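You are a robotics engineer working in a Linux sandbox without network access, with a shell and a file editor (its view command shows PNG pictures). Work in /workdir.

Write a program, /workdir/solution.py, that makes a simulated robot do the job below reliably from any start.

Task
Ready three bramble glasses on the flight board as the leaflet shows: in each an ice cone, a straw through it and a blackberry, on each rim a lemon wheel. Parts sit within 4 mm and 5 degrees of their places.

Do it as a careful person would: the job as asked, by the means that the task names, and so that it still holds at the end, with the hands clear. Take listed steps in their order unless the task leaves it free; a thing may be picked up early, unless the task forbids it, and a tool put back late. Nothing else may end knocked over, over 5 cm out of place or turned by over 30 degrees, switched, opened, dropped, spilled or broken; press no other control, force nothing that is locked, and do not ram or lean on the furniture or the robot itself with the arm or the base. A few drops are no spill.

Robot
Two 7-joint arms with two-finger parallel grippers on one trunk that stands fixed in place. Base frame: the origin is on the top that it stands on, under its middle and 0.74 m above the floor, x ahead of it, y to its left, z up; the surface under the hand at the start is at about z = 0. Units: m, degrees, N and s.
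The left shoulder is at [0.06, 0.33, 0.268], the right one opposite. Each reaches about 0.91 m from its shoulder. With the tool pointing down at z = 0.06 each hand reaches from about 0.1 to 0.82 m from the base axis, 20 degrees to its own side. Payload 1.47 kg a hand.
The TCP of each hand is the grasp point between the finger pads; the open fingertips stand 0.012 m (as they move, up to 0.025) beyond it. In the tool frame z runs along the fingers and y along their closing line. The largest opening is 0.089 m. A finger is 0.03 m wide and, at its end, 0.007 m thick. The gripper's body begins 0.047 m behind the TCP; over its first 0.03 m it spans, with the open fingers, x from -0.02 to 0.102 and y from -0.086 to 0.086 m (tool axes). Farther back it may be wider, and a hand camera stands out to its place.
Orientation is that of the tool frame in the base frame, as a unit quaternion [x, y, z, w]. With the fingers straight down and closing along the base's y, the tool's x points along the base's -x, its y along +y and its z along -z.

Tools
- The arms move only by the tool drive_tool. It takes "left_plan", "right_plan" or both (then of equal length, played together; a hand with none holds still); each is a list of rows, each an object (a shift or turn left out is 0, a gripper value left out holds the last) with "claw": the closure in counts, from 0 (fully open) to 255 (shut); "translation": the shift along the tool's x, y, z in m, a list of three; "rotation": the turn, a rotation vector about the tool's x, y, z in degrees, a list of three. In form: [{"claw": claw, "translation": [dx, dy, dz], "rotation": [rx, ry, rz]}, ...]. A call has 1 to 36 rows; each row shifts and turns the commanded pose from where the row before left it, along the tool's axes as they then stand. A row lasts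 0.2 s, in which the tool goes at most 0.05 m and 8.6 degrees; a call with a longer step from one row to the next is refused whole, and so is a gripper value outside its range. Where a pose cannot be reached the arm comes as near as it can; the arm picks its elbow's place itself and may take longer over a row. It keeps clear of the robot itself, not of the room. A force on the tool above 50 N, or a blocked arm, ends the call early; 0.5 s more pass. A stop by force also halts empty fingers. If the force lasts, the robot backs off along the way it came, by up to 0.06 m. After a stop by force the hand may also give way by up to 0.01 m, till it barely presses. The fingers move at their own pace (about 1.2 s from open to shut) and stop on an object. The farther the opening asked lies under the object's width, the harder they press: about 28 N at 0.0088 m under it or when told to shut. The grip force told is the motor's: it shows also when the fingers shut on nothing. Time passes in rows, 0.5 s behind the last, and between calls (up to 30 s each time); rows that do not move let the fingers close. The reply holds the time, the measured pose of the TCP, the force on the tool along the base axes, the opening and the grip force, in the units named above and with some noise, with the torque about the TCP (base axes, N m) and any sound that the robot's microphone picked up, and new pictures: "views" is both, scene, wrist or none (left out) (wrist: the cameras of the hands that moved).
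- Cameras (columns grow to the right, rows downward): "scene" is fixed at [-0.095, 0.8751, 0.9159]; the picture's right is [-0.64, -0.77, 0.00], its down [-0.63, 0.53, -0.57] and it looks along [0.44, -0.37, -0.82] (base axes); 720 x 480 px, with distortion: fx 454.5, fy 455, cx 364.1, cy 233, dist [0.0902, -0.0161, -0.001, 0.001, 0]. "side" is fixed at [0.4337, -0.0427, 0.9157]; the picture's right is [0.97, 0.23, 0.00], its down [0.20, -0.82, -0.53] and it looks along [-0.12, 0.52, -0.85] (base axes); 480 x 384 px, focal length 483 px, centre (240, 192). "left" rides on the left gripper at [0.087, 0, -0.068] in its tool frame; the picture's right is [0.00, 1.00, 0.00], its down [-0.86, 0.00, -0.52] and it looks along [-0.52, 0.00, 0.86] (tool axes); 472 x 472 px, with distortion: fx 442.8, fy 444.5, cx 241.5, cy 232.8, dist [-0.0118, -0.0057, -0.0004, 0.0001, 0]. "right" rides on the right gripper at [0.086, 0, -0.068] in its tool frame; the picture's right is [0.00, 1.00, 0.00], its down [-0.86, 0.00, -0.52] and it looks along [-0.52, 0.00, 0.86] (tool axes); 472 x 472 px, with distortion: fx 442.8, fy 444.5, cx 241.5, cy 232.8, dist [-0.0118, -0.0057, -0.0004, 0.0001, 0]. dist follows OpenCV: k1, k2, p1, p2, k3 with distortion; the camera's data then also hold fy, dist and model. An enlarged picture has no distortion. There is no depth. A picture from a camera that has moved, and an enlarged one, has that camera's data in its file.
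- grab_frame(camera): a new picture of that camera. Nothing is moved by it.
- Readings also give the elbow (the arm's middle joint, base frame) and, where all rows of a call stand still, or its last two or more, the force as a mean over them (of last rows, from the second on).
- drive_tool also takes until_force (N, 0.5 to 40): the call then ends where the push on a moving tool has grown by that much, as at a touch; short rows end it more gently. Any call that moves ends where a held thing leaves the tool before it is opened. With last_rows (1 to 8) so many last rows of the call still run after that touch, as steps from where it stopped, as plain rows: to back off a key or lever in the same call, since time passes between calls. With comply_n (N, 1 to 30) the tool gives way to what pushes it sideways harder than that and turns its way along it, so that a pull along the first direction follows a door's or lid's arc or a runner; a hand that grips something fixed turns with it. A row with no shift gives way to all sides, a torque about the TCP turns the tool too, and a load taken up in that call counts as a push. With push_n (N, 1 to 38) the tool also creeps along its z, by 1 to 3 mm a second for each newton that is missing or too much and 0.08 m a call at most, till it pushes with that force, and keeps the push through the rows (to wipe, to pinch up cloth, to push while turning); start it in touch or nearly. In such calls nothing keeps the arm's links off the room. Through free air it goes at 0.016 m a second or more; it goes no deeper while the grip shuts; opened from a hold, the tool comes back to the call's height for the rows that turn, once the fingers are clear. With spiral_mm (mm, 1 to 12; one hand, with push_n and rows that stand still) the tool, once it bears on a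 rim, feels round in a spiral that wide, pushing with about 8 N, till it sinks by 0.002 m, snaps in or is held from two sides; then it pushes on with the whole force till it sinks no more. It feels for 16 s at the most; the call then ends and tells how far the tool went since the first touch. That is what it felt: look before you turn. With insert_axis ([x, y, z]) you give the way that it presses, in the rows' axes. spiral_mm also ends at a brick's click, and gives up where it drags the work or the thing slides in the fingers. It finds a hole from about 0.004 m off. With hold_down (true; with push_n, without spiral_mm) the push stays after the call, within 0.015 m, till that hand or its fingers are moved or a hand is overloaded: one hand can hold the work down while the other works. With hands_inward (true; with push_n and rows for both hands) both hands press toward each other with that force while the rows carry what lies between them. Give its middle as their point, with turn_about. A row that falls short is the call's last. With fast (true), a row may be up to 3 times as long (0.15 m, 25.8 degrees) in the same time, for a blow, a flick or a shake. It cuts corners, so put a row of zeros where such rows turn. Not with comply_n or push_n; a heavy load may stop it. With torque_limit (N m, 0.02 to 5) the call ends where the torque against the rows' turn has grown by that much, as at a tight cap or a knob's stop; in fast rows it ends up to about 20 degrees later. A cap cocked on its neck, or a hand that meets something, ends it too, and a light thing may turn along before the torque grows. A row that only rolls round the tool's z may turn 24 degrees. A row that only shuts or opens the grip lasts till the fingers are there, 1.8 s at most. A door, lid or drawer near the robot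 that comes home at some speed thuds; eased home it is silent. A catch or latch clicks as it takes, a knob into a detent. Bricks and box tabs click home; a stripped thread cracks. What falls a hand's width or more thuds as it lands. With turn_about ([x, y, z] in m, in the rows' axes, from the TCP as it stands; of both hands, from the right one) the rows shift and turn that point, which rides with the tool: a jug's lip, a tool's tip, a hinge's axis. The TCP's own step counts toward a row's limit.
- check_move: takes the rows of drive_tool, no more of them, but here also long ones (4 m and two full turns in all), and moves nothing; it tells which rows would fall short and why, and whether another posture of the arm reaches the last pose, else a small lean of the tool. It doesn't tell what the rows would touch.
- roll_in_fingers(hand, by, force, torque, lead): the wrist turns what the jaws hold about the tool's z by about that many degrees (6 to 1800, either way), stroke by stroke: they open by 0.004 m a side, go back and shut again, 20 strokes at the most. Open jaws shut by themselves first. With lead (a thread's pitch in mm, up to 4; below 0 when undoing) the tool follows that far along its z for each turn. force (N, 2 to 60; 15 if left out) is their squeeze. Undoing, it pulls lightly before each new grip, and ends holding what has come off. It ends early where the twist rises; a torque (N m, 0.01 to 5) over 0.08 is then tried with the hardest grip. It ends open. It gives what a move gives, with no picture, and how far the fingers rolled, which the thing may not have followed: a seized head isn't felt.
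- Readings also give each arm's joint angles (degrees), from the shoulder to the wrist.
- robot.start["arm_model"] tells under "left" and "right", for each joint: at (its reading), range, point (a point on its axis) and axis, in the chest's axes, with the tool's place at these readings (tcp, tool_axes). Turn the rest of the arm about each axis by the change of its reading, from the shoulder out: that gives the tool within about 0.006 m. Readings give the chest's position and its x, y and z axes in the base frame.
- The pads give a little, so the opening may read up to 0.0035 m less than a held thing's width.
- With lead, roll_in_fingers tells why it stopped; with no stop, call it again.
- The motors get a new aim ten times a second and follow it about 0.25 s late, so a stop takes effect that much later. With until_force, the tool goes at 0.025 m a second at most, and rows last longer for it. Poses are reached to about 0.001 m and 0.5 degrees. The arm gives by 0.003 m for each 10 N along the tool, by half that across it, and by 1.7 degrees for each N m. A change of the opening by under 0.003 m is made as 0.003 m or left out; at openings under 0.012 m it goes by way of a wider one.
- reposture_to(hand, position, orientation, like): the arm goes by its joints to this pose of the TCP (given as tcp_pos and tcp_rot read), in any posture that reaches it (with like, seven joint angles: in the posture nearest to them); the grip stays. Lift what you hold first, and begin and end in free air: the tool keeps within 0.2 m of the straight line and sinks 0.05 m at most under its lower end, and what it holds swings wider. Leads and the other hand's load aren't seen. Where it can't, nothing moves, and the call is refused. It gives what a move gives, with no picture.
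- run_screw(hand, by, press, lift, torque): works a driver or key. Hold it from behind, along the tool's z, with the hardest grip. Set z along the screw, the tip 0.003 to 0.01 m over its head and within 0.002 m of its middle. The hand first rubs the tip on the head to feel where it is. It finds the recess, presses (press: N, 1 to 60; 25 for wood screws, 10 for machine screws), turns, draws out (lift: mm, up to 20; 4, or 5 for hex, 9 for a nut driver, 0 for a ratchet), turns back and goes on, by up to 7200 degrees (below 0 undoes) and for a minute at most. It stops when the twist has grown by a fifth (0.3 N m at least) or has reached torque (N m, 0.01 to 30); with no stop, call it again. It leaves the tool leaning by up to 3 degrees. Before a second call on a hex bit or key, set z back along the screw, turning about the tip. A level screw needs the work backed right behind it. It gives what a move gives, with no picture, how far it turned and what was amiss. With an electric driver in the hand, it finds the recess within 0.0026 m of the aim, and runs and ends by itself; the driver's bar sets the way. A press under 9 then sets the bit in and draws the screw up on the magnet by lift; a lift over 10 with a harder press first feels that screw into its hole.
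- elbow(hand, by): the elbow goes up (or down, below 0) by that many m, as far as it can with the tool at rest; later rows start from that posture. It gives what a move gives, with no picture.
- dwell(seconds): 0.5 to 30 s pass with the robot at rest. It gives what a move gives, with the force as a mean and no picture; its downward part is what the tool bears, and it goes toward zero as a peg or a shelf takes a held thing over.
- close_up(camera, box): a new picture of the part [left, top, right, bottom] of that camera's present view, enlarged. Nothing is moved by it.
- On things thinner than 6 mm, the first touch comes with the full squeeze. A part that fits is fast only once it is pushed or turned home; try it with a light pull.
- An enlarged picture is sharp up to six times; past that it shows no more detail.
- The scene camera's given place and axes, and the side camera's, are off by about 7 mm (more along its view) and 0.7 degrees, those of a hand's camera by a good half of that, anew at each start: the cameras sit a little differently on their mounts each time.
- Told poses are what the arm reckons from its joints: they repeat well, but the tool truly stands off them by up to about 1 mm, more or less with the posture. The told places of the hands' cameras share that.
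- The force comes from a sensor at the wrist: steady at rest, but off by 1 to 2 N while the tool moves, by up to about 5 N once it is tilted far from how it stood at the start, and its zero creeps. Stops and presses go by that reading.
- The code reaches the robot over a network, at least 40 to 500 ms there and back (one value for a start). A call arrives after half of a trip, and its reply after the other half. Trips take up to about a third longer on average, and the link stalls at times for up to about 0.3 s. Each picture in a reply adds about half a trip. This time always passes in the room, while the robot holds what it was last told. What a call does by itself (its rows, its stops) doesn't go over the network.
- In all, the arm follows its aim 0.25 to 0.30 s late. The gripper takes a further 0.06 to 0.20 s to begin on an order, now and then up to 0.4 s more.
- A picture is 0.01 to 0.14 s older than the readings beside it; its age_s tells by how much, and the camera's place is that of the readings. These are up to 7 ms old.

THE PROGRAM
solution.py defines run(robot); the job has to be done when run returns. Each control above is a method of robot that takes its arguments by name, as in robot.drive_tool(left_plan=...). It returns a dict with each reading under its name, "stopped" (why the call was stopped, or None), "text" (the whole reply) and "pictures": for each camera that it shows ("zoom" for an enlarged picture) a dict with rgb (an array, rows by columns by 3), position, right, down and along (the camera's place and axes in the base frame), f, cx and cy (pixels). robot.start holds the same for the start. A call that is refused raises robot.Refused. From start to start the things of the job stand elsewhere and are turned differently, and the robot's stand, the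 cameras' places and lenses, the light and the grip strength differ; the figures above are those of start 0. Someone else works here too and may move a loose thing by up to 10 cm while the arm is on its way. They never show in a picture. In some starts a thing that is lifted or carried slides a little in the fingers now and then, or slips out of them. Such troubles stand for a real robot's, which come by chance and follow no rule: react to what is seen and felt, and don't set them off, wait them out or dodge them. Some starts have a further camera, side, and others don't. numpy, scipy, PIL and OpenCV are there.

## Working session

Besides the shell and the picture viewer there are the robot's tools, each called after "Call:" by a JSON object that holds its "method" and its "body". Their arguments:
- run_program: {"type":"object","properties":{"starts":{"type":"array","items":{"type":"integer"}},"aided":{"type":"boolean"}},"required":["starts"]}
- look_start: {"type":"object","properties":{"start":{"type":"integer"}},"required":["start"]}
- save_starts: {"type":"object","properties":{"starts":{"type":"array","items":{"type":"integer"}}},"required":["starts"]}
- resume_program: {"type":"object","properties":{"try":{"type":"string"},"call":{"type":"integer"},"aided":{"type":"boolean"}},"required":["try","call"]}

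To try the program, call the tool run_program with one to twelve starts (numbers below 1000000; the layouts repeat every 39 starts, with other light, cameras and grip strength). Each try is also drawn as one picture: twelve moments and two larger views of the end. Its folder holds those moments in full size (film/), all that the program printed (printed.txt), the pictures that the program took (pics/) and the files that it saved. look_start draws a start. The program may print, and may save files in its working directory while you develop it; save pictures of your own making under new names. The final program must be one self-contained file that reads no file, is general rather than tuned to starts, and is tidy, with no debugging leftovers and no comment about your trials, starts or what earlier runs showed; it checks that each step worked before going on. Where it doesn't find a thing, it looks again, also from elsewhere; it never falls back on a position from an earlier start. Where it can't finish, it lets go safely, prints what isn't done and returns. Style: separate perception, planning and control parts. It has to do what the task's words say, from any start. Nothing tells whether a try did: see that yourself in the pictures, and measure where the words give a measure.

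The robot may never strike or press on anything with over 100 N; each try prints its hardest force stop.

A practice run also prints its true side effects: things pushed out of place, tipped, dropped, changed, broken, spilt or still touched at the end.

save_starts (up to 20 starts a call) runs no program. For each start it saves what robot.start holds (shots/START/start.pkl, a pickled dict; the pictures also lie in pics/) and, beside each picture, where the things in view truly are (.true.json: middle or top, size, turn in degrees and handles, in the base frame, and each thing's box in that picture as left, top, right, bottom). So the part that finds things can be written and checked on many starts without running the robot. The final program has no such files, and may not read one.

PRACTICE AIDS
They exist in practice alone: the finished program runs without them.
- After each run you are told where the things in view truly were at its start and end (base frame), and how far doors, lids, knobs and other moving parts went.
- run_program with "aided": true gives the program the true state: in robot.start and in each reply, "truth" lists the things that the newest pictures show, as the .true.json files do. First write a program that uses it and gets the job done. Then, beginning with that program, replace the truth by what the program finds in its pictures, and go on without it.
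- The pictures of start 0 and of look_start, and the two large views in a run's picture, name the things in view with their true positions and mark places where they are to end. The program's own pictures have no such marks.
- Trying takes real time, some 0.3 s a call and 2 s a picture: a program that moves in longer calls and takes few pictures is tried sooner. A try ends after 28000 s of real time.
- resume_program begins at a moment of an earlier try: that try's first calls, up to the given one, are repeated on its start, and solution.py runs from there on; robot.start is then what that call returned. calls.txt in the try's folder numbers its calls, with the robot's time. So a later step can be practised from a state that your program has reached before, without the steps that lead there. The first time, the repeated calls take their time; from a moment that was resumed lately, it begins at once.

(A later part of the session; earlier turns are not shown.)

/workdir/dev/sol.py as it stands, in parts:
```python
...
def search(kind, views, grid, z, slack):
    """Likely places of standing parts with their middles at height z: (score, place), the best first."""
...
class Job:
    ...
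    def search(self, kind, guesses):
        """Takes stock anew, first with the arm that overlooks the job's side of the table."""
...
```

```bash
cd /workdir && cat parts/50_job.py
```

```text
# ======================================================================================
# The job: getting to know the table
# ======================================================================================

TABLE = ((-0.05, -0.55), (0.68, 1.08))      # corners of the stretch that is searched
LEAST_BOARD_SCORE = 0.6


class Scout:
    """Looks round with the hand camera and keeps the scene up to date."""

    def __init__(self, arm):
        self.arm, self.hand, self.scene, self.room = arm, arm.hand, arm.scene, arm.scene.room
        self.oriented = False       # whether the camera's errors are known

    def survey(self):
        scene, camera = self.scene, self.hand.camera
        views = self.find_wall() + self.sweep()
        learn_wood(camera, views)
        self.room.measure(views)
        scene.set_board(Part(BOARD, self.find_board(views, Grid(*TABLE, 0.004), LEAST_BOARD_SCORE)))
        glasses = [Part(GLASS, standing(place))
                   for score, place in search(GLASS, views, Grid(*TABLE), GLASS.stock_height, 0.005)[:3] if score > 0.3]
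        round_board = self.look_round_board()
        self.calibrate(views + round_board, glasses)
        for kind in KINDS:
            guesses = find_standing(kind, views, Grid(*TABLE), self.room)
            self.take_stock(kind, [part.pos for part in guesses])
        self.bound_clutter()
        for glass in scene.stocked(GLASS)[:1]:
            close = self.look_twice(at_height(glass.pos, GLASS_HEIGHT), 0.2)
            self.calibrate(views + round_board + close, scene.stocked(GLASS))

    def calibrate(self, views, glasses):
        calibrate(self.hand.camera, views, [self.scene.board] + glasses, self.scene.hiding)
        self.scene.surveyed, self.oriented = self.scene.board.pose, True

    def bound_clutter(self):
        """Where the job's things are laid out, nothing else stands."""
        scene = self.scene
        places = [part.pos for part in scene.stock if part.upright] + [station.seat for station in scene.stations]
        self.room.clutter_y = min(self.room.clutter_y, *(place[1] - 0.06 for place in places))

    def orient(self):
        """Gets to know this camera by what the other one has found, unless it is known already."""
        if self.oriented:
            return
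        scene, views = self.scene, self.look_round_board()
        views += self.look_twice(at_height(scene.board.pos, RIM_HEIGHT), 0.24)
        if not views:
            raise NoWay
        learn_wood(self.hand.camera, views)
        board, glasses = scene.board.pose, scene.placed(GLASS)
        before = [glass.pos for glass in glasses]
        self.calibrate(views, glasses)
        if glasses:     # they hide too much of the board, so it is reckoned from them
            shift = np.mean([glass.pos for glass in glasses], 0) - np.mean(before, 0)
            scene.surveyed = scene.board.pose = board.shifted(shift)

    def find_wall(self):
        """Looks to the left, farther and farther, till the table is seen to end."""
        centres, radii = arm_balls(self.hand.side, self.hand.posture[None], hand_balls(self.hand.opening))
        self.room.wall_y = max(self.room.wall_y, (centres[0, :, 1] + radii).max() + 0.015)
        views = []
        for _ in range(4):
            before = self.room.wall_y
            views.append(self.arm.look_at((0.3, min(before + 0.12, 0.9), 0), (0.55, 0.6), (0.55, 0.7)))
            learn_wood(self.hand.camera, views)
            self.room.measure(views)
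            if self.room.wall_y < before + 0.03:
                break
        return views

    def spots(self, pitch):
        """Places all over the stretch of table where the job's things may be, in the order of a sweep."""
        xs = np.linspace(0.18, 0.42, round(0.24 / pitch) + 1)
        ys = self.room.wall_y - 0.16 - np.arange(0, 0.73, pitch)
        return [np.array([x, y, 0.0]) for row, y in enumerate(ys) for x in xs[::(-1) ** row]]

    def sweep(self, distance=0.48):
        views = []
        for spot in self.spots(0.24):
            with suppress(Setback):
                views.append(self.arm.look_at(spot, (distance, distance + 0.06)))
        return views

    def find_board(self, views, grid, least_score):
        for distance in (0.42, 0.54, None):
            score, pose = search_board(views, grid) if views else (0, None)
            if score > least_score:
                return pose
            if distance:
                views = self.sweep(distance)
        raise Missing(BOARD)

    def find_board_again(self):
        """Looks near where the board was. What stands on it by now hides much of it."""
        board = self.scene.board
        views = self.look_twice(board.pos, 0.5)
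        nearby = Grid(board.pos[:2] - 0.32, board.pos[:2] + 0.32, 0.004)
        found = self.find_board(views, nearby, 0.55 * LEAST_BOARD_SCORE)
        found = standing(found.pos, board.pose.yaw + wrap(found.yaw - board.pose.yaw, np.pi))
        views += self.look_twice(found.pos, 0.4)
        fit = fit_standing(Part(BOARD, found), [view.among(self.scene.hiding(board)) for view in views], 0.005)
        if not fit.confirms(BOARD):
            raise Missing(BOARD)
        self.scene.see_board(fit.pose)

    def look_round_board(self):
        """Views of the board from several sides and heights."""
        middle = (self.scene.board.pos + self.scene.stations[-1].seat) / 2
        outward, views = bearing(middle - SHOULDER[self.hand.side]), []
        for turn, height, lean in ((-110, 0.22, 0), (0, 0.22, 0), (110, 0.22, 0), (45, 0.14, -20), (-45, 0.3, -20)):
            stands = [Stand(tool_axes(outward + np.radians(turn + off), np.radians(lean)),
                            [middle + (height + up) * UP], cost=abs(off) / 30 + 10 * up)
                      for off in (0, -20, 20, -40, 40) for up in (0, 0.05, 0.1)]
            with suppress(Setback):
                self.arm.go_to_best(stands)
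                views.append(self.hand.view())
        return views

    def look_twice(self, spot, distance, slants=(0.3, 0.15, 0.5), sides=(None, None)):
        """Views of the spot from two sides, or as many as the arm can get."""
        views = []
        for side in sides:
            with suppress(Setback):
                views.append(self.arm.look_at(spot, distance * np.array([1, 1.2, 1.45]), slants, side, *views))
        return views

    def take_stock(self, kind, guesses, fallen=False):
        """Finds the parts of this kind that are not on the board, looking at the guessed places first.

        What does not show plainly from two sides is looked at again, and counts only if nothing better turns up."""
        scene, sure, doubtful, visited = self.scene, [], [], []
        wanted, spots = len(scene.stations) - len(scene.placed(kind)), guesses + self.spots(0.18)

        def new(place, parts=(), places=()):
            others = [part.pos for part in parts] + list(places)
            return all(level_distance(place, other) > APART[kind] for other in others)

        while spots and len(sure) < wanted:
            spot = spots.pop(0)
            if not new(spot, sure, visited):
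                continue
            visited.append(spot)
            views = self.look_twice(at_height(spot, kind.stock_height), 0.33, (0.3, 0.15, 0.5, 0.7, 0.9))
            around = spot[:2] - 0.2, spot[:2] + 0.2
            for part in find_loose(kind, views, Grid(*around), self.room):
                if not new(part.pos, sure + scene.placed(kind)):
                    continue
                if plain_in_all(part, views):
                    sure.append(part)
                elif new(part.pos, places=scene.empty_places):
                    doubtful.insert(0, part)
                    spots.insert(0, part.pos)
            if fallen and views and len(sure) < wanted:
                for part in find_fallen(kind, views, Grid(*around, 0.004), self.room):
                    if len(sure) < wanted and new(part.pos, sure + scene.placed(kind)) and self.examine(part):
                        (sure if new(part.pos, sure, scene.empty_places) else doubtful).insert(0, part)
        for part in doubtful:
            sure += [part] * new(part.pos, sure)
        scene.stock = [part for part in scene.stock if part.kind is not kind] + sure[:wanted]

    def examine(self, part):
        """Measures a fallen part from close by; tells whether it is really there."""
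        slants, sides = (0.45, 0.3, 0.15), (None, None)
        if part.kind is WHEEL and not part.lying:
            slants, sides = (0.8, 0.6, 0.45), part.pose.yaw + np.array([1, -1]) * np.pi / 2
        views = self.look_twice(part.pos, 0.17 + 0.8 * part.kind.height, slants, sides)
        if len(views) < 2:
            return False
        fit = fit_fallen(part, [view.among(self.scene.hiding(part)) for view in views])
        part.pose = with_slot(fit.pose, views) if part.kind is WHEEL else fit.pose
        return fit.shown > 0.5 and fit.quality > least_fallen_quality(part)

    def inspect(self, station, kinds):
        """Measures these parts of the station from two sides, and from farther off if one does not show.

        Heights are counted from the glass's rim. Returns the parts that were not seen."""
        scene, glass = self.scene, station.parts[GLASS]
        unseen = [station.parts[kind] for kind in kinds]
        side = scene.yaw + kinds[-1].bearing
        sides = (side - 1.1, side + 1.1) if kinds[-1].offset else (None, None)
        for distance, slants in ((0.22, (0.45, 0.3, 0.6)), (0.28, (0.3, 0.15, 0.7))):
            views = self.look_twice(at_height(station.seat, 0.11), distance, slants, sides)

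            def measured(fit_of, part):
                return fit_of(part, [view.among(scene.hiding(part)) for view in views], 0.003)

            board = measured(fit_standing, scene.board) if GLASS in kinds else None
            if board and board.confirms(BOARD):
                scene.see_board(board.pose)
            rim = measured(fit_freely, glass)
            if not rim.confirms(GLASS):
                continue
            level = 0.0 if glass in unseen else GLASS.final_height - rim.pose.pos[2]
            glass.pose = rim.pose.shifted(level * UP)
            for part in list(unseen):
                fit = rim if part is glass else measured(fit_freely, part)
                if fit.confirms(part.kind):
                    part.pose = fit.pose.shifted(level * UP)
                    unseen.remove(part)
            if not unseen:
                break
        return unseen


# ======================================================================================
# The job: taking a part and putting it in its place
# ======================================================================================

class Handler:
    """Takes parts up and puts them down, looking and feeling at each stage."""

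    def __init__(self, arm):
        self.arm, self.hand, self.scene = arm, arm.hand, arm.scene
        self.load = None        # the held part
        self.held = None        # its pose in the tool frame
        self.grip = None        # how it is held
        self.origin = None      # its pose before it was taken
        self.skews = []         # how far sideways of the jaws' middle the camera has seen gripped cones

    def hover(self, tool, height):
        self.hand.settle_at(tool.pos + height * UP, tool.rot)

    def sight(self, part, spread, view):
        """Measures where a resting part stands; tells whether the view has shown it.

        A flat line of sight tells little of the distance, so a small change of that is not believed."""
        slant = view.slant(part.pose.apply(part.kind.height / 2 * UP))
        if part.kind is GLASS and slant > STEEP_ENOUGH:
            return False
        others = self.scene.hiding(part) + ([self.load] if self.load else [])
        fit = fit_standing(part, [view.among(others)], spread)
        if fit.refutes(part.kind):
            raise Missing(part.kind, part)
        if not fit.confirms(part.kind):
            return False
        if part is self.scene.board:
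            self.scene.see_board(fit.pose)
        else:
            shift, toward = fit.pose.pos - part.pos, heading(bearing(view.eye().pos - part.pos))
            doubt = ramp(slant, 0.7, 0.95) * (part.kind is not STRAW and np.linalg.norm(shift) < 0.007)
            part.pose = fit.pose.shifted(-doubt * (shift @ toward) * toward)
        return True

    def sight_load(self, view):
        """Measures how the held part sits in the fingers now."""
        load = self.load
        load.pose = view.tool @ self.held
        fit = fit_held(load, view.among(self.scene.hiding(load)))
        if fit.confirms(load.kind):
            load.pose, self.held = fit.pose, view.tool.inverse() @ fit.pose
        elif not self.hand.holds(self.grip):
            raise Dropped

    def close(self, grip):
        """Closes the fingers; tells whether they hold something of the right width."""
        if grip.asks:
            self.hand.close_on(grip.asks, grip.squeeze)
        else:
            self.hand.close_gently(*grip.holds, grip.squeeze)
        return self.hand.holds(grip)

    def approach(self, part, stands):
        """Brings the open fingers round the part from the first stand that can be reached; returns that grasp.

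        For a lying part they feel for the ground, and come back by as much as they will lengthen in closing."""
        hand, grip = self.hand, grip_of(part)
        hand.set_opening(grip.wide)
        grasp, seen = self.arm.travel(stands).note, part.lying
        for rise in grip.rises:
            self.hover(part.pose @ grasp, rise)
            seen |= self.sight(part, 0.0015 if seen else 0.003, hand.view())
        if not seen:
            raise Missing(part.kind, part)
        tool = part.pose @ grasp
        self.hover(tool, grip.rises[-1])
        growth = (fingertip_reach(grip.wide) - fingertip_reach(np.mean(grip.holds))) * tool.rot[2, 2]
        if hand.feel_toward(tool.pos - 0.002 * UP * (part.lying and part.kind is STRAW), 3):
            if hand.pos[2] > tool.pos[2] + (0.01 if part.lying else 0.004):
                raise Missing(part.kind, part)
            hand.move(hand.pos + (0.0005 + growth) * UP, speed=0.02)
        return grasp

    def feel_flats(self, cone, space):
        """A cone's flats do not show in pictures, but the jaws close farthest where they lie on two of them."""
        hand, grip, turns, widths = self.hand, GRIPS[CONE], [], []
        grasp = self.approach(cone, plan_feel(cone, space, hand.posture))
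        for turn in (np.arange(6) - 2.5) / 6 * CONE_FLAT:
            tool = Pose(cone.pos, rot_z(turn) @ cone.pose.rot) @ grasp
            hand.move(tool.pos, tool.rot)
            if not self.close(grip):
                raise Missing(CONE, cone)
            turns.append(turn + rotvec_of(hand.rot @ tool.rot.T)[2])
            widths.append(hand.opening + 2 * CONE_TAPER * (hand.pos[2] - tool.pos[2]))
            hand.set_opening(grip.loose)
< truncated lines 298-485 >
...lass Worker:
    """One arm, with its ways to look and to handle."""

    def __init__(self, hand, other, scene):
        self.hand, self.arm = hand, Arm(hand, other, scene)
        self.scout, self.handler = Scout(self.arm), Handler(self.arm)

    def effort(self, part, target, obstacles, other):
        """How hard it would be to bring the part to its target past these obstacles, with the other worker parked."""
        space = self.arm.space(other_posture=other.arm.parking[0].posture)
        options = plan_pick(part, target, *(replace(space, posts=posts) for posts in obstacles), self.hand.posture)
        return options[0].cost + 10 * part.baffled.count(self.hand.side) if options else np.inf


class Job:
    ATTEMPTS = 12               # at one step, its checks included
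    EASY, CHANGE = 2.5, 1.0     # efforts: of a step that is not worth a change of arms, and of such a change

    def __init__(self, robot):
        rig, self.scene = Rig(robot), Scene()
        left, right = Hand(rig, "left"), Hand(rig, "right")
        self.workers = Worker(left, right, self.scene), Worker(right, left, self.scene)
        self.worker, self.idle = self.workers       # one is at work, the other is parked
        self.attempts = Counter()

    def run(self):
        self.idle.arm.park()
        self.worker.scout.survey()
        self.scene.direction = min((0.0, np.pi), key=self.garnish_effort)
        self.work()
        self.review()
        self.work()

    def garnish_effort(self, direction):
        """How hard the garnish would be to place with the leaflet's long axis in this direction.

        A wheel counts double: only a tight fit of the arm makes it hard, while a berry may just drop farther."""
        scene = self.scene
        total, yaw = 0.0, scene.board.pose.yaw + direction
        for kind, station in product((WHEEL, BERRY), scene.stations):
            part = self.choose(kind, station)
            if part is None:
                continue
            built = [Part(k, Target(k, s.seat, yaw).poses()[0]).posts() for s in scene.stations
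                     for k in KINDS[:KINDS.index(kind)] if s is not station or k not in (GLASS, CONE)]
            posts = np.vstack(built + [p.posts() for p in scene.stocked(WHEEL) + scene.stocked(BERRY) if p is not part])
            effort = self.least_effort(part, Target(kind, station.seat, yaw), (posts, posts))
            total += min(30, effort * (2 if kind is WHEEL else 1))
        return total

    def least_effort(self, part, target, obstacles):
        pairs = self.workers, self.workers[::-1]
        return min(worker.effort(part, target, obstacles, other) for worker, other in pairs)

    def choose(self, kind, station):
        """The nearest part in stock; one that has fallen or is hard to get at waits till the last."""
        return min(self.scene.stocked(kind), default=None,
                   key=lambda part: (len(part.baffled) // 2, not part.upright, level_distance(part.pos, station.seat)))

    def next_step(self):
        return next(((kind, station) for kind, station in product(KINDS, self.scene.stations)
                     if station.awaits(kind) and self.attempts[kind, station] < self.ATTEMPTS), None)

    def work(self):
        """Always works at the first step, in the leaflet's order, that has not been seen to be done."""
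        for kind, station in iter(self.next_step, None):
            self.attempts[kind, station] += 1
            part = station.parts.get(kind) or self.choose(kind, station)
            try:
                if part is None:
                    self.search(kind, [])
                    self.attempts[kind, station] += 0 if self.scene.stocked(kind) else self.ATTEMPTS // 2
                elif kind in station.parts and self.check(part, station):
                    part.checked = True
                elif self.attempts[kind, station] < self.ATTEMPTS:
                    self.bring(part, station)
            except Setback as setback:
                self.recover(setback, part, station)

    def employ(self, worker):
        """Gives the work to this arm and parks the other one; takes it back if this one cannot see the board."""
        if worker is not self.worker:
            self.worker.arm.park()
            self.worker, self.idle = self.idle, self.worker
        try:
            worker.scout.orient()
        except NoWay:
            self.employ(self.idle)
            raise

    def assign(self, part, target, obstacles):
        """Gives the work to the arm that has it easiest; tells whether one of them can do it at all."""
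        effort = self.worker.effort(part, target, obstacles, self.idle)
        if effort > self.EASY and self.idle.effort(part, target, obstacles, self.worker) + self.CHANGE < effort:
            self.employ(self.idle)
            return True
        return effort < np.inf

    def bring(self, part, station):
        """Takes the part to its place; or to a clearing, if it needs a new grip before it can go there."""
        target, obstacles = self.scene.target(part.kind, station), self.scene.obstacles(part, station)
        troubles = len(part.baffled) + part.misses * (part.kind is BERRY)
        direct = (part.kind is STRAW or not part.lying) and troubles % 4 < 2
        if direct and self.assign(part, target, obstacles):
            self.worker.handler.take(part, target, obstacles)
            stand = self.worker.handler.put(station)
            if part.kind is GLASS:
                self.true_glass(station, stand)
        elif direct and part.kind is STRAW:
            raise NoWay
        else:
            self.relocate(part, target, obstacles)

    def relocate(self, part, target, obstacles):
        """Stands the part on a clearing; a long part that cannot be stood up is laid there."""
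        spots, passing = self.scene.clearing(part), (obstacles[0], self.scene.posts([part]))
        if part.kind is STRAW:
            spots = self.lying_spots(part, target, obstacles)
        elif part.kind in (GLASS, CONE) and part.lying and self.least_effort(part, spots, passing) == np.inf:
            spots = self.lying_spots(part, spots, passing)
        if not self.assign(part, spots, passing):
            raise NoWay
        self.worker.handler.take(part, spots, passing)
        self.worker.handler.set_down(spots)
        part.baffled, part.misses = [], 0
        if part.kind is WHEEL:      # it may have rolled
            self.worker.scout.examine(part)

    def lying_spots(self, part, target, obstacles):
        """Where the part could be laid such that a new grip can bring it to the target."""
        return Spots(part.kind, [pose for pose in self.scene.clearing(part, lying=True).poses
                                 if self.least_effort(Part(part.kind, pose), target, obstacles) < 3 * self.EASY])

    def check(self, part, station):
        """Measures a placed part and does its fine work; tells whether it can stay where it is."""
        kind = part.kind
        if part in self.worker.scout.inspect(station, [CONE, kind] if kind in (STRAW, BERRY) else [kind]):
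            raise Missing(kind, part)
        if kind is BERRY:
            self.let_berry_down(station)
            return True
        shift, angle = self.scene.misfit(part, station)
        allowed = CLOSE_ENOUGH[kind] + 0.0002 * max(self.attempts[kind, station] - 2, 0)
        good = np.linalg.norm(shift) < allowed and angle < 1.4 * ANGLE_TOLERANCE
        if good and kind is STRAW and BERRY not in station.parts:
            self.true_cone(station)
        return good

    def true_glass(self, station, stand):
        """A glass has a few millimetres of play in its seat, and all that is put in it would share its error."""
        for _ in range(3):
            unseen = self.worker.scout.inspect(station, [GLASS])
            error, tilt = self.scene.misfit(station.parts[GLASS], station)
            if unseen or tilt > ANGLE_TOLERANCE / 2 or not 0.001 < np.linalg.norm(error[:2]) < CLOSE_ENOUGH[GLASS]:
                return
            stand = self.worker.handler.shift_glass(-0.8 * at_height(error, 0), stand)

    def true_cone(self, station):
        """A berry's height hangs on the cone's place, to a fraction of a millimetre."""
        for _ in range(4):
            error = at_height(self.scene.misfit(station.parts[CONE], station)[0], 0)
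            if abs(error @ heading(self.scene.yaw + BERRY.bearing)) < 0.0005 and np.linalg.norm(error) < 0.0012:
                return
            self.worker.handler.shift_cone(station, bearing(-error), np.linalg.norm(error))
            self.worker.scout.inspect(station, [STRAW, CONE])

    def let_berry_down(self, station):
        """Draws the cone away from a berry that sits too high; by a pair of flats that is clear of the lemon wheel.

        A berry cannot be raised again, so the first and least exact draw stops short."""
        turn, pinch = CONE_FLAT, None
        for _ in range(8):
            excess = self.scene.misfit(station.parts[BERRY], station)[0][2]
            if excess < CLOSE_ENOUGH[BERRY]:
                return
            sink = min(0.8 * excess, excess - 0.001) if pinch else excess - 0.0045
            try:
                pinch = self.worker.handler.shift_cone(station, self.scene.yaw + BERRY.bearing + np.pi + turn,
                                                       sink / WEDGE_RATIO / np.cos(turn), pinch)
            except NoWay:
                if turn > CONE_FLAT:
                    raise
                turn, pinch = 2 * CONE_FLAT, None
                continue
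            if station.parts[BERRY] in self.worker.scout.inspect(station, [CONE, BERRY]):
                return

    def recover(self, setback, part, station):
        """Deals with a setback, and with those that come up in doing so."""
        for _ in range(4):
            try:
                self.free_hand(isinstance(setback, Dropped))
                if isinstance(setback, NoWay) and part:
                    self.try_otherwise(part)
                elif isinstance(setback, Missing) and setback.part is not part:
                    self.find_station_again(station)
                elif isinstance(setback, (Missing, Dropped)) and part:
                    self.find_again(part, isinstance(setback, Missing))
                elif part:
                    part.misses += 1
                return
            except Setback as latest:
                setback = latest
        if self.worker.handler.load:
            raise setback

    def free_hand(self, dropped):
        handler, hand = self.worker.handler, self.worker.hand
        if handler.load and not dropped:
            handler.put_back()
            return
        if handler.load:
            handler.load.pose = hand.pose @ handler.held
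        handler.let_go(max(hand.opening + 0.01 * (dropped or hand.squeeze > 0.3), 0.016), 0.03)

    def try_otherwise(self, part):
        """After an arm has found no way: the other arm is to try, and a lying straw by its other end."""
        part.baffled.append(self.worker.hand.side)
        if part.kind is STRAW and part.lying:
            part.pose = Pose(part.pos, part.pose.rot @ rot_x(np.pi))
        elif part in self.scene.placed():
            self.employ(self.idle)

    def find_station_again(self, station):
        """What was to receive a part is not where it was: it may have been pushed, or the board may have been moved."""
        scout, kinds = self.worker.scout, [kind for kind in (GLASS, CONE) if kind in station.parts]
        if kinds and not scout.inspect(station, kinds):
            return
        scout.find_board_again()
        for part in scout.inspect(station, kinds) if kinds else []:
            self.scene.forget(part)

    def find_again(self, part, missed):
        """Looks for a part where it was last believed to be, and back along the way it was carried."""
        scene, hand, origin = self.scene, self.worker.hand, self.worker.handler.origin
        guesses = [part.pos]
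        if part in scene.stock:     # it may have been moved right next to the hand
            hand.move(at_height(hand.pos, max(hand.pos[2], part.posts()[:, 3].max() + 0.07)), speed=0.1)
            scene.empty_places.append(part.pos)
            scene.strayed = [part]
        elif origin:
            guesses += [origin.pos, (origin.pos + part.pos) / 2]
        scene.forget(part)
        try:
            self.search(part.kind, guesses)
        finally:
            scene.strayed = []
        for found in scene.stocked(part.kind):
            if level_distance(found.pos, part.pos) < 0.005:
                found.misses = part.misses + missed

    def search(self, kind, guesses):
        """Takes stock anew, first with the arm that overlooks the job's side of the table."""
        for worker in self.workers:
            self.employ(worker)
            worker.scout.take_stock(kind, guesses + [part.pos for part in self.scene.stocked(kind)], fallen=True)
            worker.scout.bound_clutter()
            if self.scene.stocked(kind):
                return

    def review(self):
        """Looks at each finished glass once more, in case later work has disturbed it."""
        for station in self.scene.stations:
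            kinds = [kind for kind in (CONE, STRAW, WHEEL) if kind in station.parts]
            unseen = self.worker.scout.inspect(station, kinds) if kinds else []
            for part in (station.parts[kind] for kind in kinds):
                part.checked &= part not in unseen and self.within_tolerance(part, station)

    def within_tolerance(self, part, station):
        shift, angle = self.scene.misfit(part, station)
        return np.linalg.norm(shift) < TOLERANCE and (part.kind is BERRY or angle < 1.4 * ANGLE_TOLERANCE)

    def withdraw(self):
        """Lets go of what is still held, and takes the hand away."""
        with suppress(Setback):
            if self.worker.handler.load:
                self.worker.handler.abandon()
        with suppress(Setback):
            self.worker.arm.park()

    def undone(self):
        """What is not done, in words."""
        if not self.scene.stations:
            return ["everything"]
        lines = []
        for (number, station), kind in product(enumerate(self.scene.stations, 1), KINDS):
            part = station.parts.get(kind)
            if part is None:
                lines.append(f"the {kind.name} of seat {number} is missing")
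            elif not part.checked or not self.within_tolerance(part, station):
                lines.append(f"the {kind.name} of seat {number} is not seen to be in its place")
        return lines


def run(robot):
    job = Job(robot)
    try:
        job.run()
    except Exception as error:      # whatever it is, the hand must not be left holding something
        print(f"Stopped early: {error}.")
    job.withdraw()
    undone = job.undone()
    print(f"Not done: {'; '.join(undone)}." if undone else "All three glasses are ready.")
```

```bash
cd /workdir && cat parts/24_find.py; cat dev/debug.py
```

```text
# ======================================================================================
# Perception: the camera's errors, the room and the parts
# ======================================================================================

def learn_wood(camera, views):
    """Sets the camera's idea of the wood to the commonest tint on the table before the robot."""
    grid = Grid((0.1, -0.3), (0.48, 0.48), 0.005)
    for reach in (0.3, 0.15, 0.1):
        tints = np.concatenate([np.stack([grid.warp(view, view.masked(tint), 0).ravel() for tint in view.tints()], 1)
                                for view in views])
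        near = tints[np.linalg.norm(tints, axis=1) < reach]
        if len(near) > 200:
            camera.wood = camera.wood + np.median(near, 0)
    for view in views:
        view.channels.clear()


def calibrate(camera, views, landmarks, hiding):
    """Sets the camera's mount so that its pictures agree on parts that stand at known heights; corrects those too.

    `hiding` gives the parts that may stand before a landmark."""
    def moved(part, change):
        return Pose(part.pos + [*change[:2], 0], rot_z(change[2]) @ part.pose.rot)

    def residuals(x):
        out = [x[:3] / 0.005, x[3:6] / 0.008, x[6:] / 0.05]
        for part, found, change in zip(landmarks, matches, x[6:].reshape(-1, 3)):
            pose = moved(part, change)
            for trace, pixels, trust in found:
                misses = trace.view.project(pose.apply(trace.points), x[:6]) - pixels
                out.append((misses * trace.normals).sum(1) * np.sqrt(trust))
        return np.concatenate(out)

    for spread in (0.006, 0.003, 0.002):
        fits = [[fit_standing(part, [view.among(hiding(part))], spread) for view in views] for part in landmarks]
        matches = [[match for fit in row if fit.confirms(part.kind) and fit.shown > 0.4 for match in fit.matches]
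                   for part, row in zip(landmarks, fits)]
        guess = np.r_[camera.mount, np.zeros(3 * len(landmarks))]
        solved = least_squares(residuals, guess, loss="soft_l1", x_scale=0.003)
        camera.mount = solved.x[:6]
        for part, change in zip(landmarks, solved.x[6:].reshape(-1, 3)):
            part.pose = moved(part, change)


class Room:
    """The free space over the table, as far as it was seen: between the side wall, the easels and the back wall."""
    EASEL_SLOPE, EASEL_TOP, CLUTTER_TOP, HOLDER_TOP = 0.57, 0.3, 0.19, 0.03
    PLAN = Grid((0.1, -1.0), (0.85, 1.3), 0.005)
    XS, YS = (low + 0.005 * np.arange(count) for low, count in zip(PLAN.low, PLAN.shape))

    def __init__(self):
        self.wall_y = 0.48
        self.back_x = 0.66
        self.free_x = np.full(len(self.YS), 0.47)   # for each y, how far ahead the table is free
        self.clutter_y = 2.0                        # to the right of this, unknown things may stand
        self.bare = np.zeros(self.PLAN.shape)       # for each cell, how far round it the table is bare

    def measure(self, views):
        """Widens the free space to where the bare wood ends; small things that stand on the wood do not end it."""
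        plans = np.array([self.PLAN.warp(view, view.channel("wood"), 0) for view in views])
        bare = ndimage.binary_opening(np.nan_to_num(plans).max(0) > 0.5, np.ones((3, 3)))
        self.wall_y = self.YS[bare[self.XS < 0.45].mean(0) > 0.3].max(initial=self.wall_y)
        self.back_x = self.XS[bare.sum(1) > 10].max(initial=self.back_x + 0.02) - 0.02
        ahead = self.XS > 0.4
        blocked = cv2.morphologyEx(np.uint8(~bare), cv2.MORPH_OPEN, np.ones((25, 25), np.uint8))[ahead]
        seen = np.isfinite(plans).any(0)[ahead]
        ends = blocked.argmax(0)
        known = seen[ends, np.arange(len(ends))] & blocked.any(0)
        self.free_x = np.where(known, self.XS[ahead][ends], np.maximum(self.XS[ahead][ends], self.free_x))
        self.free_x[self.YS > self.wall_y - 0.02] = self.back_x
        wood = np.nansum(plans, 0) / (np.isfinite(plans).sum(0) + 0.01)
        self.bare = self.PLAN.cell * ndimage.distance_transform_edt(ndimage.median_filter(wood, 7) > 0.62)

    def clearings(self):
        """Places with bare table all round."""
        places = self.PLAN.places(np.argwhere(self.bare[::4, ::4] > 0.045) * 4)
        return places[self.admits(places.T, -0.05) & (places[:, 1] > self.clutter_y)]

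    def admits(self, point, leeway=0.0):
        """Whether a part could stand here."""
        return (point[0] < np.interp(point[1], self.YS, self.free_x) + leeway) & (point[1] < self.wall_y)

    def gap(self, centres, radii):
        """The least gap (n) between balls (n, k, 3) and the room. Only thin parts may come down to the table."""
        x, y, z = centres[..., 0], centres[..., 1], centres[..., 2]
        row, column = (np.clip(np.round((value - cells[0]) / self.PLAN.cell).astype(int), 0, len(cells) - 1)
                       for value, cells in ((x, self.XS), (y, self.YS)))
        free_x = ndimage.minimum_filter1d(self.free_x, 13)[column]
        easel = np.maximum((free_x + self.EASEL_SLOPE * z - x) / np.hypot(1, self.EASEL_SLOPE), z - self.EASEL_TOP)
        clutter = np.maximum(y - self.clutter_y, z - self.CLUTTER_TOP)
        floor = z - np.where(radii < 0.02, -0.03, np.where(self.bare[row, column] > radii, 0.003, self.HOLDER_TOP))
        gap = np.min([self.wall_y - y, self.back_x - x, easel, clutter, floor], 0)
        return (gap - radii).min(-1)


def find_standing(kind, views, grid, room):
    """The standing parts of one kind that the views show on the grid, the likeliest first.

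    Stock is laid out in rows, so a part with a neighbour at the holder's pitch is likelier than one without."""
    found = []
    for score, place in search(kind, views, grid, kind.stock_height, 0.002):
        showing = [view for view in views if view.shows(place + kind.height / 2 * UP)]
        yaws = np.arange(0, np.pi, 0.4) if kind in (WHEEL, BERRY) else [0.0]
        fit = max((fit_standing(Part(kind, standing(place, yaw)), showing, 0.003) for yaw in yaws),
                  key=lambda fit: fit.quality)
        if room.admits(place) and fit.quality > 0.6 * LEAST_QUALITY[kind]:
            found.append((np.sqrt(score) * fit.quality ** 2, Part(kind, fit.pose)))

    def merit(entry):
        in_row = any(abs(level_distance(entry[1].pos, other.pos) - kind.pitch) < 0.003 and worth > entry[0] / 3
                     for worth, other in found)
        return entry[0] * (1 + 2 * in_row)

    parts = []
    for _, part in sorted(found, key=merit, reverse=True):
        if all(level_distance(part.pos, other.pos) > APART[kind] for other in parts):
            parts.append(part)
    return parts


def on_bare_table(part, views):
    """Whether there is wood all round the part's foot, and no tray."""
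    ring = at_height(part.pos, 0) + circle(np.abs(SOLIDS[part.kind][:, 0]).max() + 0.004, 0, 24)
    wood = np.concatenate([sample(view.channel("wood"), view.project(ring))[~view.among([part]).hides(ring)]
                           for view in views])
    return np.mean(wood > 0.5) > 0.7 * np.mean(np.isfinite(wood))


def find_loose(kind, views, grid, room):
    """The standing parts of one kind that the views confirm, in their holders or on the bare table."""
    parts = []
    for part in find_standing(kind, views, grid, room) if views else []:
        if kind in (CONE, BERRY) and on_bare_table(part, views):
            part.pose = standing(at_height(part.pos, kind.height / 2), part.pose.yaw)
        fit = fit_standing(part, views, 0.001)
        if fit.confirms(kind):
            parts.append(Part(kind, fit.pose))
    return parts


def plain_in_all(part, views):
    """Whether there are two views or more, and each of them alone shows the part."""
    return len(views) > 1 and all(fit_standing(part, [view], 0.0003).confirms(part.kind) for view in views)


def flat_of(turns, widths, lean):
    """The turn at which the jaws would lie on two flats of a cone, from its widths between them at other turns.

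    Leaning fingers touch it a little to the side of their closing line."""
    trials, aside = np.linspace(-0.5, 0.5, 61) * CONE_FLAT, np.arctan(CONE_TAPER * np.tan(lean))
    off_flat = [np.abs(wrap(turns - trials[:, None] + s, CONE_FLAT)) for s in (aside, -aside)]
    shape = np.cos(CONE_FLAT / 2 - np.array(off_flat)).mean(0)
    return trials[(widths - np.mean(widths) * shape).std(1).argmin()]



import pickle, sys, time, traceback
np.set_printoptions(precision=1,suppress=True,linewidth=200)
LOG=open('log.txt','w'); REC=[]; G={'n':0,'truth':[],'clock':0}
NAMES={'serving glass':GLASS,'ice cone':CONE,'purple straw':STRAW,'lemon wheel':WHEEL,'garnish blackberry':BERRY,'flight board':BOARD}
def say(*a): print('%4d'%G['n'],*a,file=LOG,flush=True)
def mm(v): return np.round(np.asarray(v,float)*1000,1)
def caller(k=2):
    f=sys._getframe(k); out=[]
    while f and len(out)<3:
        if f.f_code.co_name not in ('measured','sight','go_to_best','wrapped','<lambda>','<listcomp>','<genexpr>','traced'): out.append(f.f_code.co_name)
        f=f.f_back
    return out
_call=Rig.call
def call(self,control,**a):
    try: r=_call(self,control,**a)
    except Refusal as e: say('   refusal',control,str(e)[:90],caller()); raise
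    except Dropped: G['n']+=1; say('   DROPPED',control,self.reply['stopped'][:40],mm(self.reply[G['job'].worker.hand.side+'_tcp_pos'])); raise
    G['n']+=1; G['clock']=r.get('clock',G['clock'])
    if 'truth' in r and control=='grab_frame': G['truth']=r['truth']
    heard=[l for l in r['text'].split('\n') if 'heard' in l]
    if heard or (r['stopped'] and 'asked' not in r['stopped'] and 'it sank' not in r['stopped']): say('   !!',control,r['stopped'],heard,mm(self.reply[G['job'].worker.hand.side+'_tcp_pos']))
    if control=='check_move' and 'fall short' in r['text']: say('   short:',r['text'][:160].replace('\n',' '))
    return r
Rig.call=call
_view=Hand.view
def view(self):
    v=_view(self); v.truth=G['truth']; v.index=len(REC)
    REC.append(dict(side=self.side,n=G['n'],tag='/'.join(caller()),truth=v.truth,tool=(v.tool.pos,v.tool.rot),opening=v.opening,cam={k:x for k,x in self.rig.reply['pictures'][self.side].items() if k!='rgb'},q=self.posture,mount=self.camera.mount,wood=self.camera.wood,fits=[]))
    return v
Hand.view=view
def err(kind,pose,truth):
    c=[t for t in truth if NAMES.get(t['name']) is kind]
    if not c: return ''
    t=min(c,key=lambda t:np.linalg.norm(t['centre']-pose.pos))
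    return 'ERR %s tilt %d'%(mm(pose.pos-t['centre']),t['tilt'])+(' yaw %.0f'%np.degrees(wrap(pose.yaw-np.radians(t['yaw']),np.pi)) if kind in(WHEEL,BERRY,BOARD) else '')
def trace_fit(name):
    f=globals()[name]
    def traced(part,views,*a,**k):
        fit=f(part,views,*a,**k); who=caller()[0]; V=views if isinstance(views,list) else [views]
        if who not in ('plain_in_all','calibrate','find_standing','find_fallen','fit_fallen') and V:
            REC[V[-1].index]['fits'].append((name,part.kind.name,(part.pose.pos,part.pose.rot),(fit.pose.pos,fit.pose.rot),fit.quality))
            say('  v%d %s %s %s q %.2f sh %.2f%s moved %s tilt %.1f'%(V[-1].index,who,name[4:],part.kind.name,fit.quality,fit.shown,'' if fit.confirms(part.kind) else ' UNCONFIRMED',mm(fit.pose.pos-part.pos),np.degrees(fit.pose.tilt)),err(part.kind,fit.pose,V[-1].truth))
        return fit
    globals()[name]=traced
for name in [n for n in list(globals()) if n.startswith('fit_') and n!='fit_outline']: trace_fit(name)
def trace(cls,name,after=None,before=None):
    if not hasattr(cls,name): return
    f=getattr(cls,name)
    def wrapped(self,*a,**k):
        if before: say(*before(self,*a,**k))
        try: r=f(self,*a,**k)
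        except Setback as e: say('  SETBACK in',name,type(e).__name__,e); raise
        if after: say(*after(self,r,*a,**k))
        return r
    setattr(cls,name,wrapped)
_next=Job.next_step
def next_step(self):
    r=_next(self)
    if r and r!=G.get('step'): say('==',r[0].name,r[1].index,'t=%d'%G['clock'])
    G['step']=r; return r
Job.next_step=next_step
trace(Job,'review',before=lambda s:('== review t=%d'%G['clock'],))
trace(Scout,'examine',after=lambda s,r,p:('  EXAMINED',r,mm(p.pos),'tilt %.0f'%np.degrees(p.pose.tilt),'lying' if p.lying else ''))
trace(Handler,'set_down',after=lambda s,r,sp:('  SETDOWN',mm(s.scene.stock[-1].pos),'tilt %.0f'%np.degrees(s.scene.stock[-1].pose.tilt)))
_jrun=Job.run
def jrun(self):
    try: _jrun(self)
    except Exception: say('Error',traceback.format_exc()); print(traceback.format_exc()[-600:]); raise
Job.run=jrun
for name in ('take','put','insert'): trace(Handler,name)
trace(Job,'check'); trace(Job,'bring')
trace(Handler,'shift_cone',before=lambda s,st,a,d,e=None:('  SHIFT',mm(d*heading(a)),'back' if d<0 else '','again' if e else '','skews',mm(s.skews)))
trace(Hand,'settle_finely',after=lambda s,r,p,rot,d:('  fine %.2f'%(s.tip_error(p,rot)@d*1000),mm(s.tip_error(p,rot))))
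trace(Scout,'inspect',after=lambda s,r,st,kinds:('  MISFIT',*['%s %s %.0f'%(k.name,mm(s.scene.misfit(st.parts[k],st)[0]),np.degrees(s.scene.misfit(st.parts[k],st)[1])) for k in kinds],'UNSEEN '+str([p.kind.name for p in r]) if r else ''))
trace(Scout,'find_board_again',after=lambda s,r:('board again',mm(s.scene.board.pos)))
def lost(s,r,k,*a,**kw):
    T={}
    for r in REC[-6:]:
        for t in r['truth']:
            if NAMES.get(t['name']) is k: T[tuple(t['centre'])]=t
    return ('TRUE',k.name,['%s %d'%(mm(t['centre']).round().astype(int),t['tilt']) for t in T.values()])
trace(Job,'search',after=lost)
trace(Scout,'look_round_board',after=lambda s,r:('ORIENT',s.hand.side,mm(s.hand.camera.mount)))
trace(Arm,'park',after=lambda s,r:('park',s.hand.side,mm(s.hand.pos)))
_flat=flat_of
def flat_of(t,w,l):
    r=_flat(t,w,l); say('  flat %.1f lean %.0f'%(np.degrees(r),np.degrees(l)),np.round(w*1000,2).tolist()); return r
trace(Worker,'effort',after=lambda s,r,p,*a:('  eff',s.hand.side,'%.1f'%r) if caller(3)[0] in ('assign',) else ('',))
trace(Job,'garnish_effort',after=lambda s,r,d:('effort %.1f %.1f'%(d,r),))
trace(Scout,'take_stock',after=lambda s,r,k,*a,**kw:('stock',k.name,[mm(p.pos).round().tolist() for p in s.scene.stocked(k)]))
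trace(Scout,'survey',after=lambda s,r:('room %.2f %.2f %.2f'%(s.room.wall_y,s.room.back_x,s.room.clutter_y),'mount',mm(s.hand.camera.mount)))
trace(Hand,'close_on',after=lambda s,r,*a:('  closed %.1f mm %.1f N lean %.0f'%(s.opening*1000,s.squeeze,np.degrees(np.arcsin(-s.rot[2,0]))),))
trace(Hand,'close_gently',after=lambda s,r,*a:('  closed %.1f mm %.1f N lean %.0f t=%d'%(s.opening*1000,s.squeeze,np.degrees(np.arcsin(-s.rot[2,0])),G['clock']),))
trace(Hand,'bearing_side',after=lambda s,r,*a:('  side',(r*100).round(),'toolx',(s.rot[:,0]*100).round()))
trace(Hand,'move',after=lambda s,r,*a,**k:('   moved',mm(s.pos),s.reading('wrist_force'),mm(s.reading('moment'))) if caller(3)[0]=='bearing_side' else ('',))
trace(Hand,'feel_toward',after=lambda s,r,p,*a,**k:('  feel',r,mm(s.pos-p),s.reading('wrist_force'),'lean %.0f'%np.degrees(np.arcsin(-s.rot[2,0]))))
trace(Arm,'travel',after=lambda s,r,*a,**k:('  travel cost %.1f'%r.cost,caller(3)[0]) if r.cost>3 else ('',))
_say=say
def say(*a):
    if a!=('',): _say(*a)
_rep=Hand.reposture
def rep(self,q):
    a=self.posture
    try: _rep(self,q)
    except Refusal: raise
    except Setback: say('  BLOCK from',np.degrees(a),'to',np.degrees(q),'at',np.degrees(self.posture)); raise
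    if np.abs(self.posture-q).max()>.035: say('  OFFPOSTURE',np.degrees(q),'got',np.degrees(self.posture-q))
Hand.reposture=rep
_init=Job.__init__
def init(self,robot): _init(self,robot); G['job']=self
Job.__init__=init
_run=run
def run(robot):
    try: _run(robot)
    except Exception: say(traceback.format_exc()); print(traceback.format_exc()[-600:])
    finally:
        j=G['job']; say('UNDONE',j.undone()) if j.undone() else 0; pickle.dump(REC,open('rec.pkl','wb')); say('end t=%d cpu %d'%(G['clock'],time.process_time()))
        if j.scene.board: pickle.dump(dict(board=(j.scene.board.pos,j.scene.board.pose.yaw),direction=j.scene.direction),open('end.pkl','wb'))
        T={}
        for r in REC[-8:]:
            for t in r['truth']: T[t['name'],tuple(t['centre'])]=t
        b=[t for t in T.values() if t['name']=='flight board']
        if b and j.scene.board:
            b=b[0]; yaw=np.radians(b['yaw']); yaw+=np.pi*(np.cos(yaw-j.scene.board.pose.yaw-j.scene.direction)<0)
            for kind in KINDS:
                out=[]
                for i in (-1,0,1):
                    f=Target(kind,b['centre']+i*SEAT_PITCH*heading(yaw),yaw).poses()[0]; c=[t for t in T.values() if NAMES.get(t['name']) is kind]
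                    t=min(c,key=lambda t:np.linalg.norm(t['centre']-f.pos),default=None)
                    out.append('none' if t is None else '%s %d'%(mm(t['centre']-f.pos).round().astype(int),t['tilt'])+('/%.0f'%np.degrees(wrap(np.radians(t['yaw'])-f.yaw,np.pi)) if kind in(WHEEL,BERRY) else ''))
                say('FINAL',kind.name.ljust(12),*out)
_see=Scene.see_board
def see(s,p):
    b=s.board.pose; _see(s,p)
    if level_distance(b.pos,s.board.pos)>.001: say('  !! board moved',mm(s.board.pos-b.pos),np.degrees(s.board.pose.yaw-b.yaw).round(1))
Scene.see_board=see
```

```bash
cd /workdir && cat > dev/t61.py <<'EOF'
import re,glob,sys,numpy as np
from collections import defaultdict
D=defaultdict(list)
for f in sorted(glob.glob('runs/0[6-9]*_start*/log.txt')):
    run=f.split('/')[1]
    if int(run[:3])<int(sys.argv[1]): continue
    for l in open(f):
        m=re.search(r'v(\d+) (\S+) (\S+) (.+?) q ([-\d.]+) sh ([\d.]+).*ERR \[(.*?)\]',l)
        if not m: continue
        e=np.linalg.norm([float(x) for x in m[7].split()])
        D[m[4],m[2],m[3]].append((float(m[5]),float(m[6]),e,run))
for k in sorted(D):
    a=np.array([x[:3] for x in D[k]]); good=(a[:,2]<5)&(a[:,1]>.2); bad=(a[:,2]>=8)&(a[:,1]>.2)
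    if good.sum()<5: continue
    print(k,'good n%d'%good.sum(),np.percentile(a[good,0],[0,1,5,50]).round(2),'| bad n%d'%bad.sum(),np.percentile(a[bad,0],[50,90,100]).round(2) if bad.any() else '')
print()
for kind in sorted({k[0] for k in D}):
    R=defaultdict(list)
    for k in D:
        if k[0]==kind and k[1]=='inspect':
            for q,s,e,r in D[k]:
                if e<5 and s>.2: R[r].append(q)
    print(kind,[(r,round(float(np.median(v)),2),min(v)) for r,v in sorted(R.items(),key=lambda x:np.median(x[1]))[:5]],len(R))
EOF
python3 dev/t61.py 70
```

```text
('blackberry', 'approach', 'standing') good n311 [0.45 0.49 0.53 0.68] | bad n2 [0.12 0.18 0.19]
('blackberry', 'find_loose', 'standing') good n175 [0.61 0.62 0.64 0.69] | bad n9 [0.32 0.42 0.45]
('blackberry', 'inspect', 'freely') good n473 [0.54 0.6  0.63 0.68] | bad n0 
('blackberry', 'sight_load', 'held') good n469 [0.29 0.47 0.54 0.64] | bad n0 
('blackberry', 'take', 'gripped') good n155 [0.24 0.28 0.37 0.54] | bad n0 
('flight board', 'insert', 'standing') good n97 [0.21 0.22 0.27 0.39] | bad n0 
('flight board', 'inspect', 'standing') good n412 [0.28 0.31 0.35 0.44] | bad n0 
('glass', 'approach', 'standing') good n360 [0.32 0.35 0.39 0.65] | bad n12 [0.04 0.09 0.1 ]
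('glass', 'find_loose', 'standing') good n243 [0.54 0.58 0.62 0.68] | bad n10 [0.14 0.15 0.18]
('glass', 'insert', 'standing') good n881 [0.33 0.47 0.53 0.67] | bad n0 
('glass', 'inspect', 'freely') good n1668 [0.54 0.58 0.61 0.68] | bad n0 
('glass', 'sight_load', 'held') good n506 [-0.05  0.1   0.29  0.61] | bad n0 
('glass', 'take', 'gripped') good n173 [-0.01  0.01  0.32  0.61] | bad n0 
('ice cone', 'approach', 'standing') good n723 [0.3  0.35 0.38 0.47] | bad n22 [0.26 0.43 0.48]
('ice cone', 'find_loose', 'standing') good n261 [0.26 0.29 0.37 0.47] | bad n255 [0.21 0.3  0.54]
('ice cone', 'insert', 'standing') good n304 [0.36 0.39 0.42 0.52] | bad n0 
('ice cone', 'inspect', 'freely') good n1072 [0.42 0.44 0.48 0.56] | bad n0 
('ice cone', 'learn_skew', 'gripped') good n604 [0.09 0.29 0.33 0.42] | bad n2 [0.15 0.17 0.18]
('ice cone', 'shift_cone', 'standing') good n252 [0.36 0.41 0.45 0.53] | bad n0 
('ice cone', 'sight_load', 'held') good n524 [0.14 0.25 0.31 0.43] | bad n6 [0.33 0.4  0.45]
('ice cone', 'take', 'gripped') good n180 [0.25 0.28 0.31 0.43] | bad n2 [0.15 0.17 0.18]
('lemon wheel', 'approach', 'standing') good n328 [0.29 0.37 0.41 0.51] | bad n1 [0.03 0.03 0.03]
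('lemon wheel', 'examine', 'fallen') good n12 [0.23 0.23 0.24 0.26] | bad n7 [0.3  0.43 0.56]
('lemon wheel', 'find_loose', 'standing') good n218 [0.34 0.34 0.36 0.44] | bad n32 [0.23 0.33 0.35]
('lemon wheel', 'inspect', 'freely') good n322 [0.32 0.33 0.36 0.42] | bad n0 
('lemon wheel', 'sight_load', 'held') good n474 [0.13 0.2  0.27 0.46] | bad n43 [0.18 0.31 0.38]
('lemon wheel', 'take', 'gripped') good n164 [0.27 0.31 0.35 0.44] | bad n0 
('straw', 'approach', 'standing') good n306 [0.42 0.47 0.48 0.55] | bad n0 
('straw', 'find_loose', 'standing') good n205 [0.39 0.47 0.5  0.56] | bad n60 [0.3  0.4  0.47]
('straw', 'inspect', 'freely') good n412 [0.41 0.45 0.62 0.7 ] | bad n0 
('straw', 'sight_load', 'held') good n456 [0.37 0.53 0.6  0.67] | bad n0 
('straw', 'take', 'gripped') good n153 [0.35 0.37 0.4  0.45] | bad n0 

blackberry [('074_start82', 0.63, 0.62), ('080_start107', 0.64, 0.62), ('080_start110', 0.64, 0.6), ('095_start134', 0.64, 0.62), ('074_start84', 0.65, 0.61)] 51
flight board [('080_start102', 0.36, 0.31), ('095_start134', 0.36, 0.36), ('075_start86', 0.37, 0.32), ('095_start129', 0.37, 0.35), ('082_start113', 0.38, 0.36)] 57
glass [('074_start81', 0.62, 0.56), ('075_start88', 0.63, 0.56), ('080_start107', 0.63, 0.58), ('079_start96', 0.64, 0.54), ('080_start102', 0.64, 0.61)] 57
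ice cone [('073_start3', 0.45, 0.43), ('073_start17', 0.47, 0.46), ('073_start32', 0.49, 0.44), ('095_start134', 0.5, 0.43), ('073_start13', 0.51, 0.48)] 57
lemon wheel [('095_start129', 0.35, 0.32), ('075_start91', 0.37, 0.36), ('080_start102', 0.38, 0.33), ('074_start79', 0.39, 0.37), ('079_start95', 0.39, 0.38)] 51
straw [('095_start134', 0.61, 0.56), ('095_start129', 0.63, 0.61), ('079_start104', 0.64, 0.62), ('079_start94', 0.64, 0.62), ('079_start95', 0.64, 0.63)] 51
```

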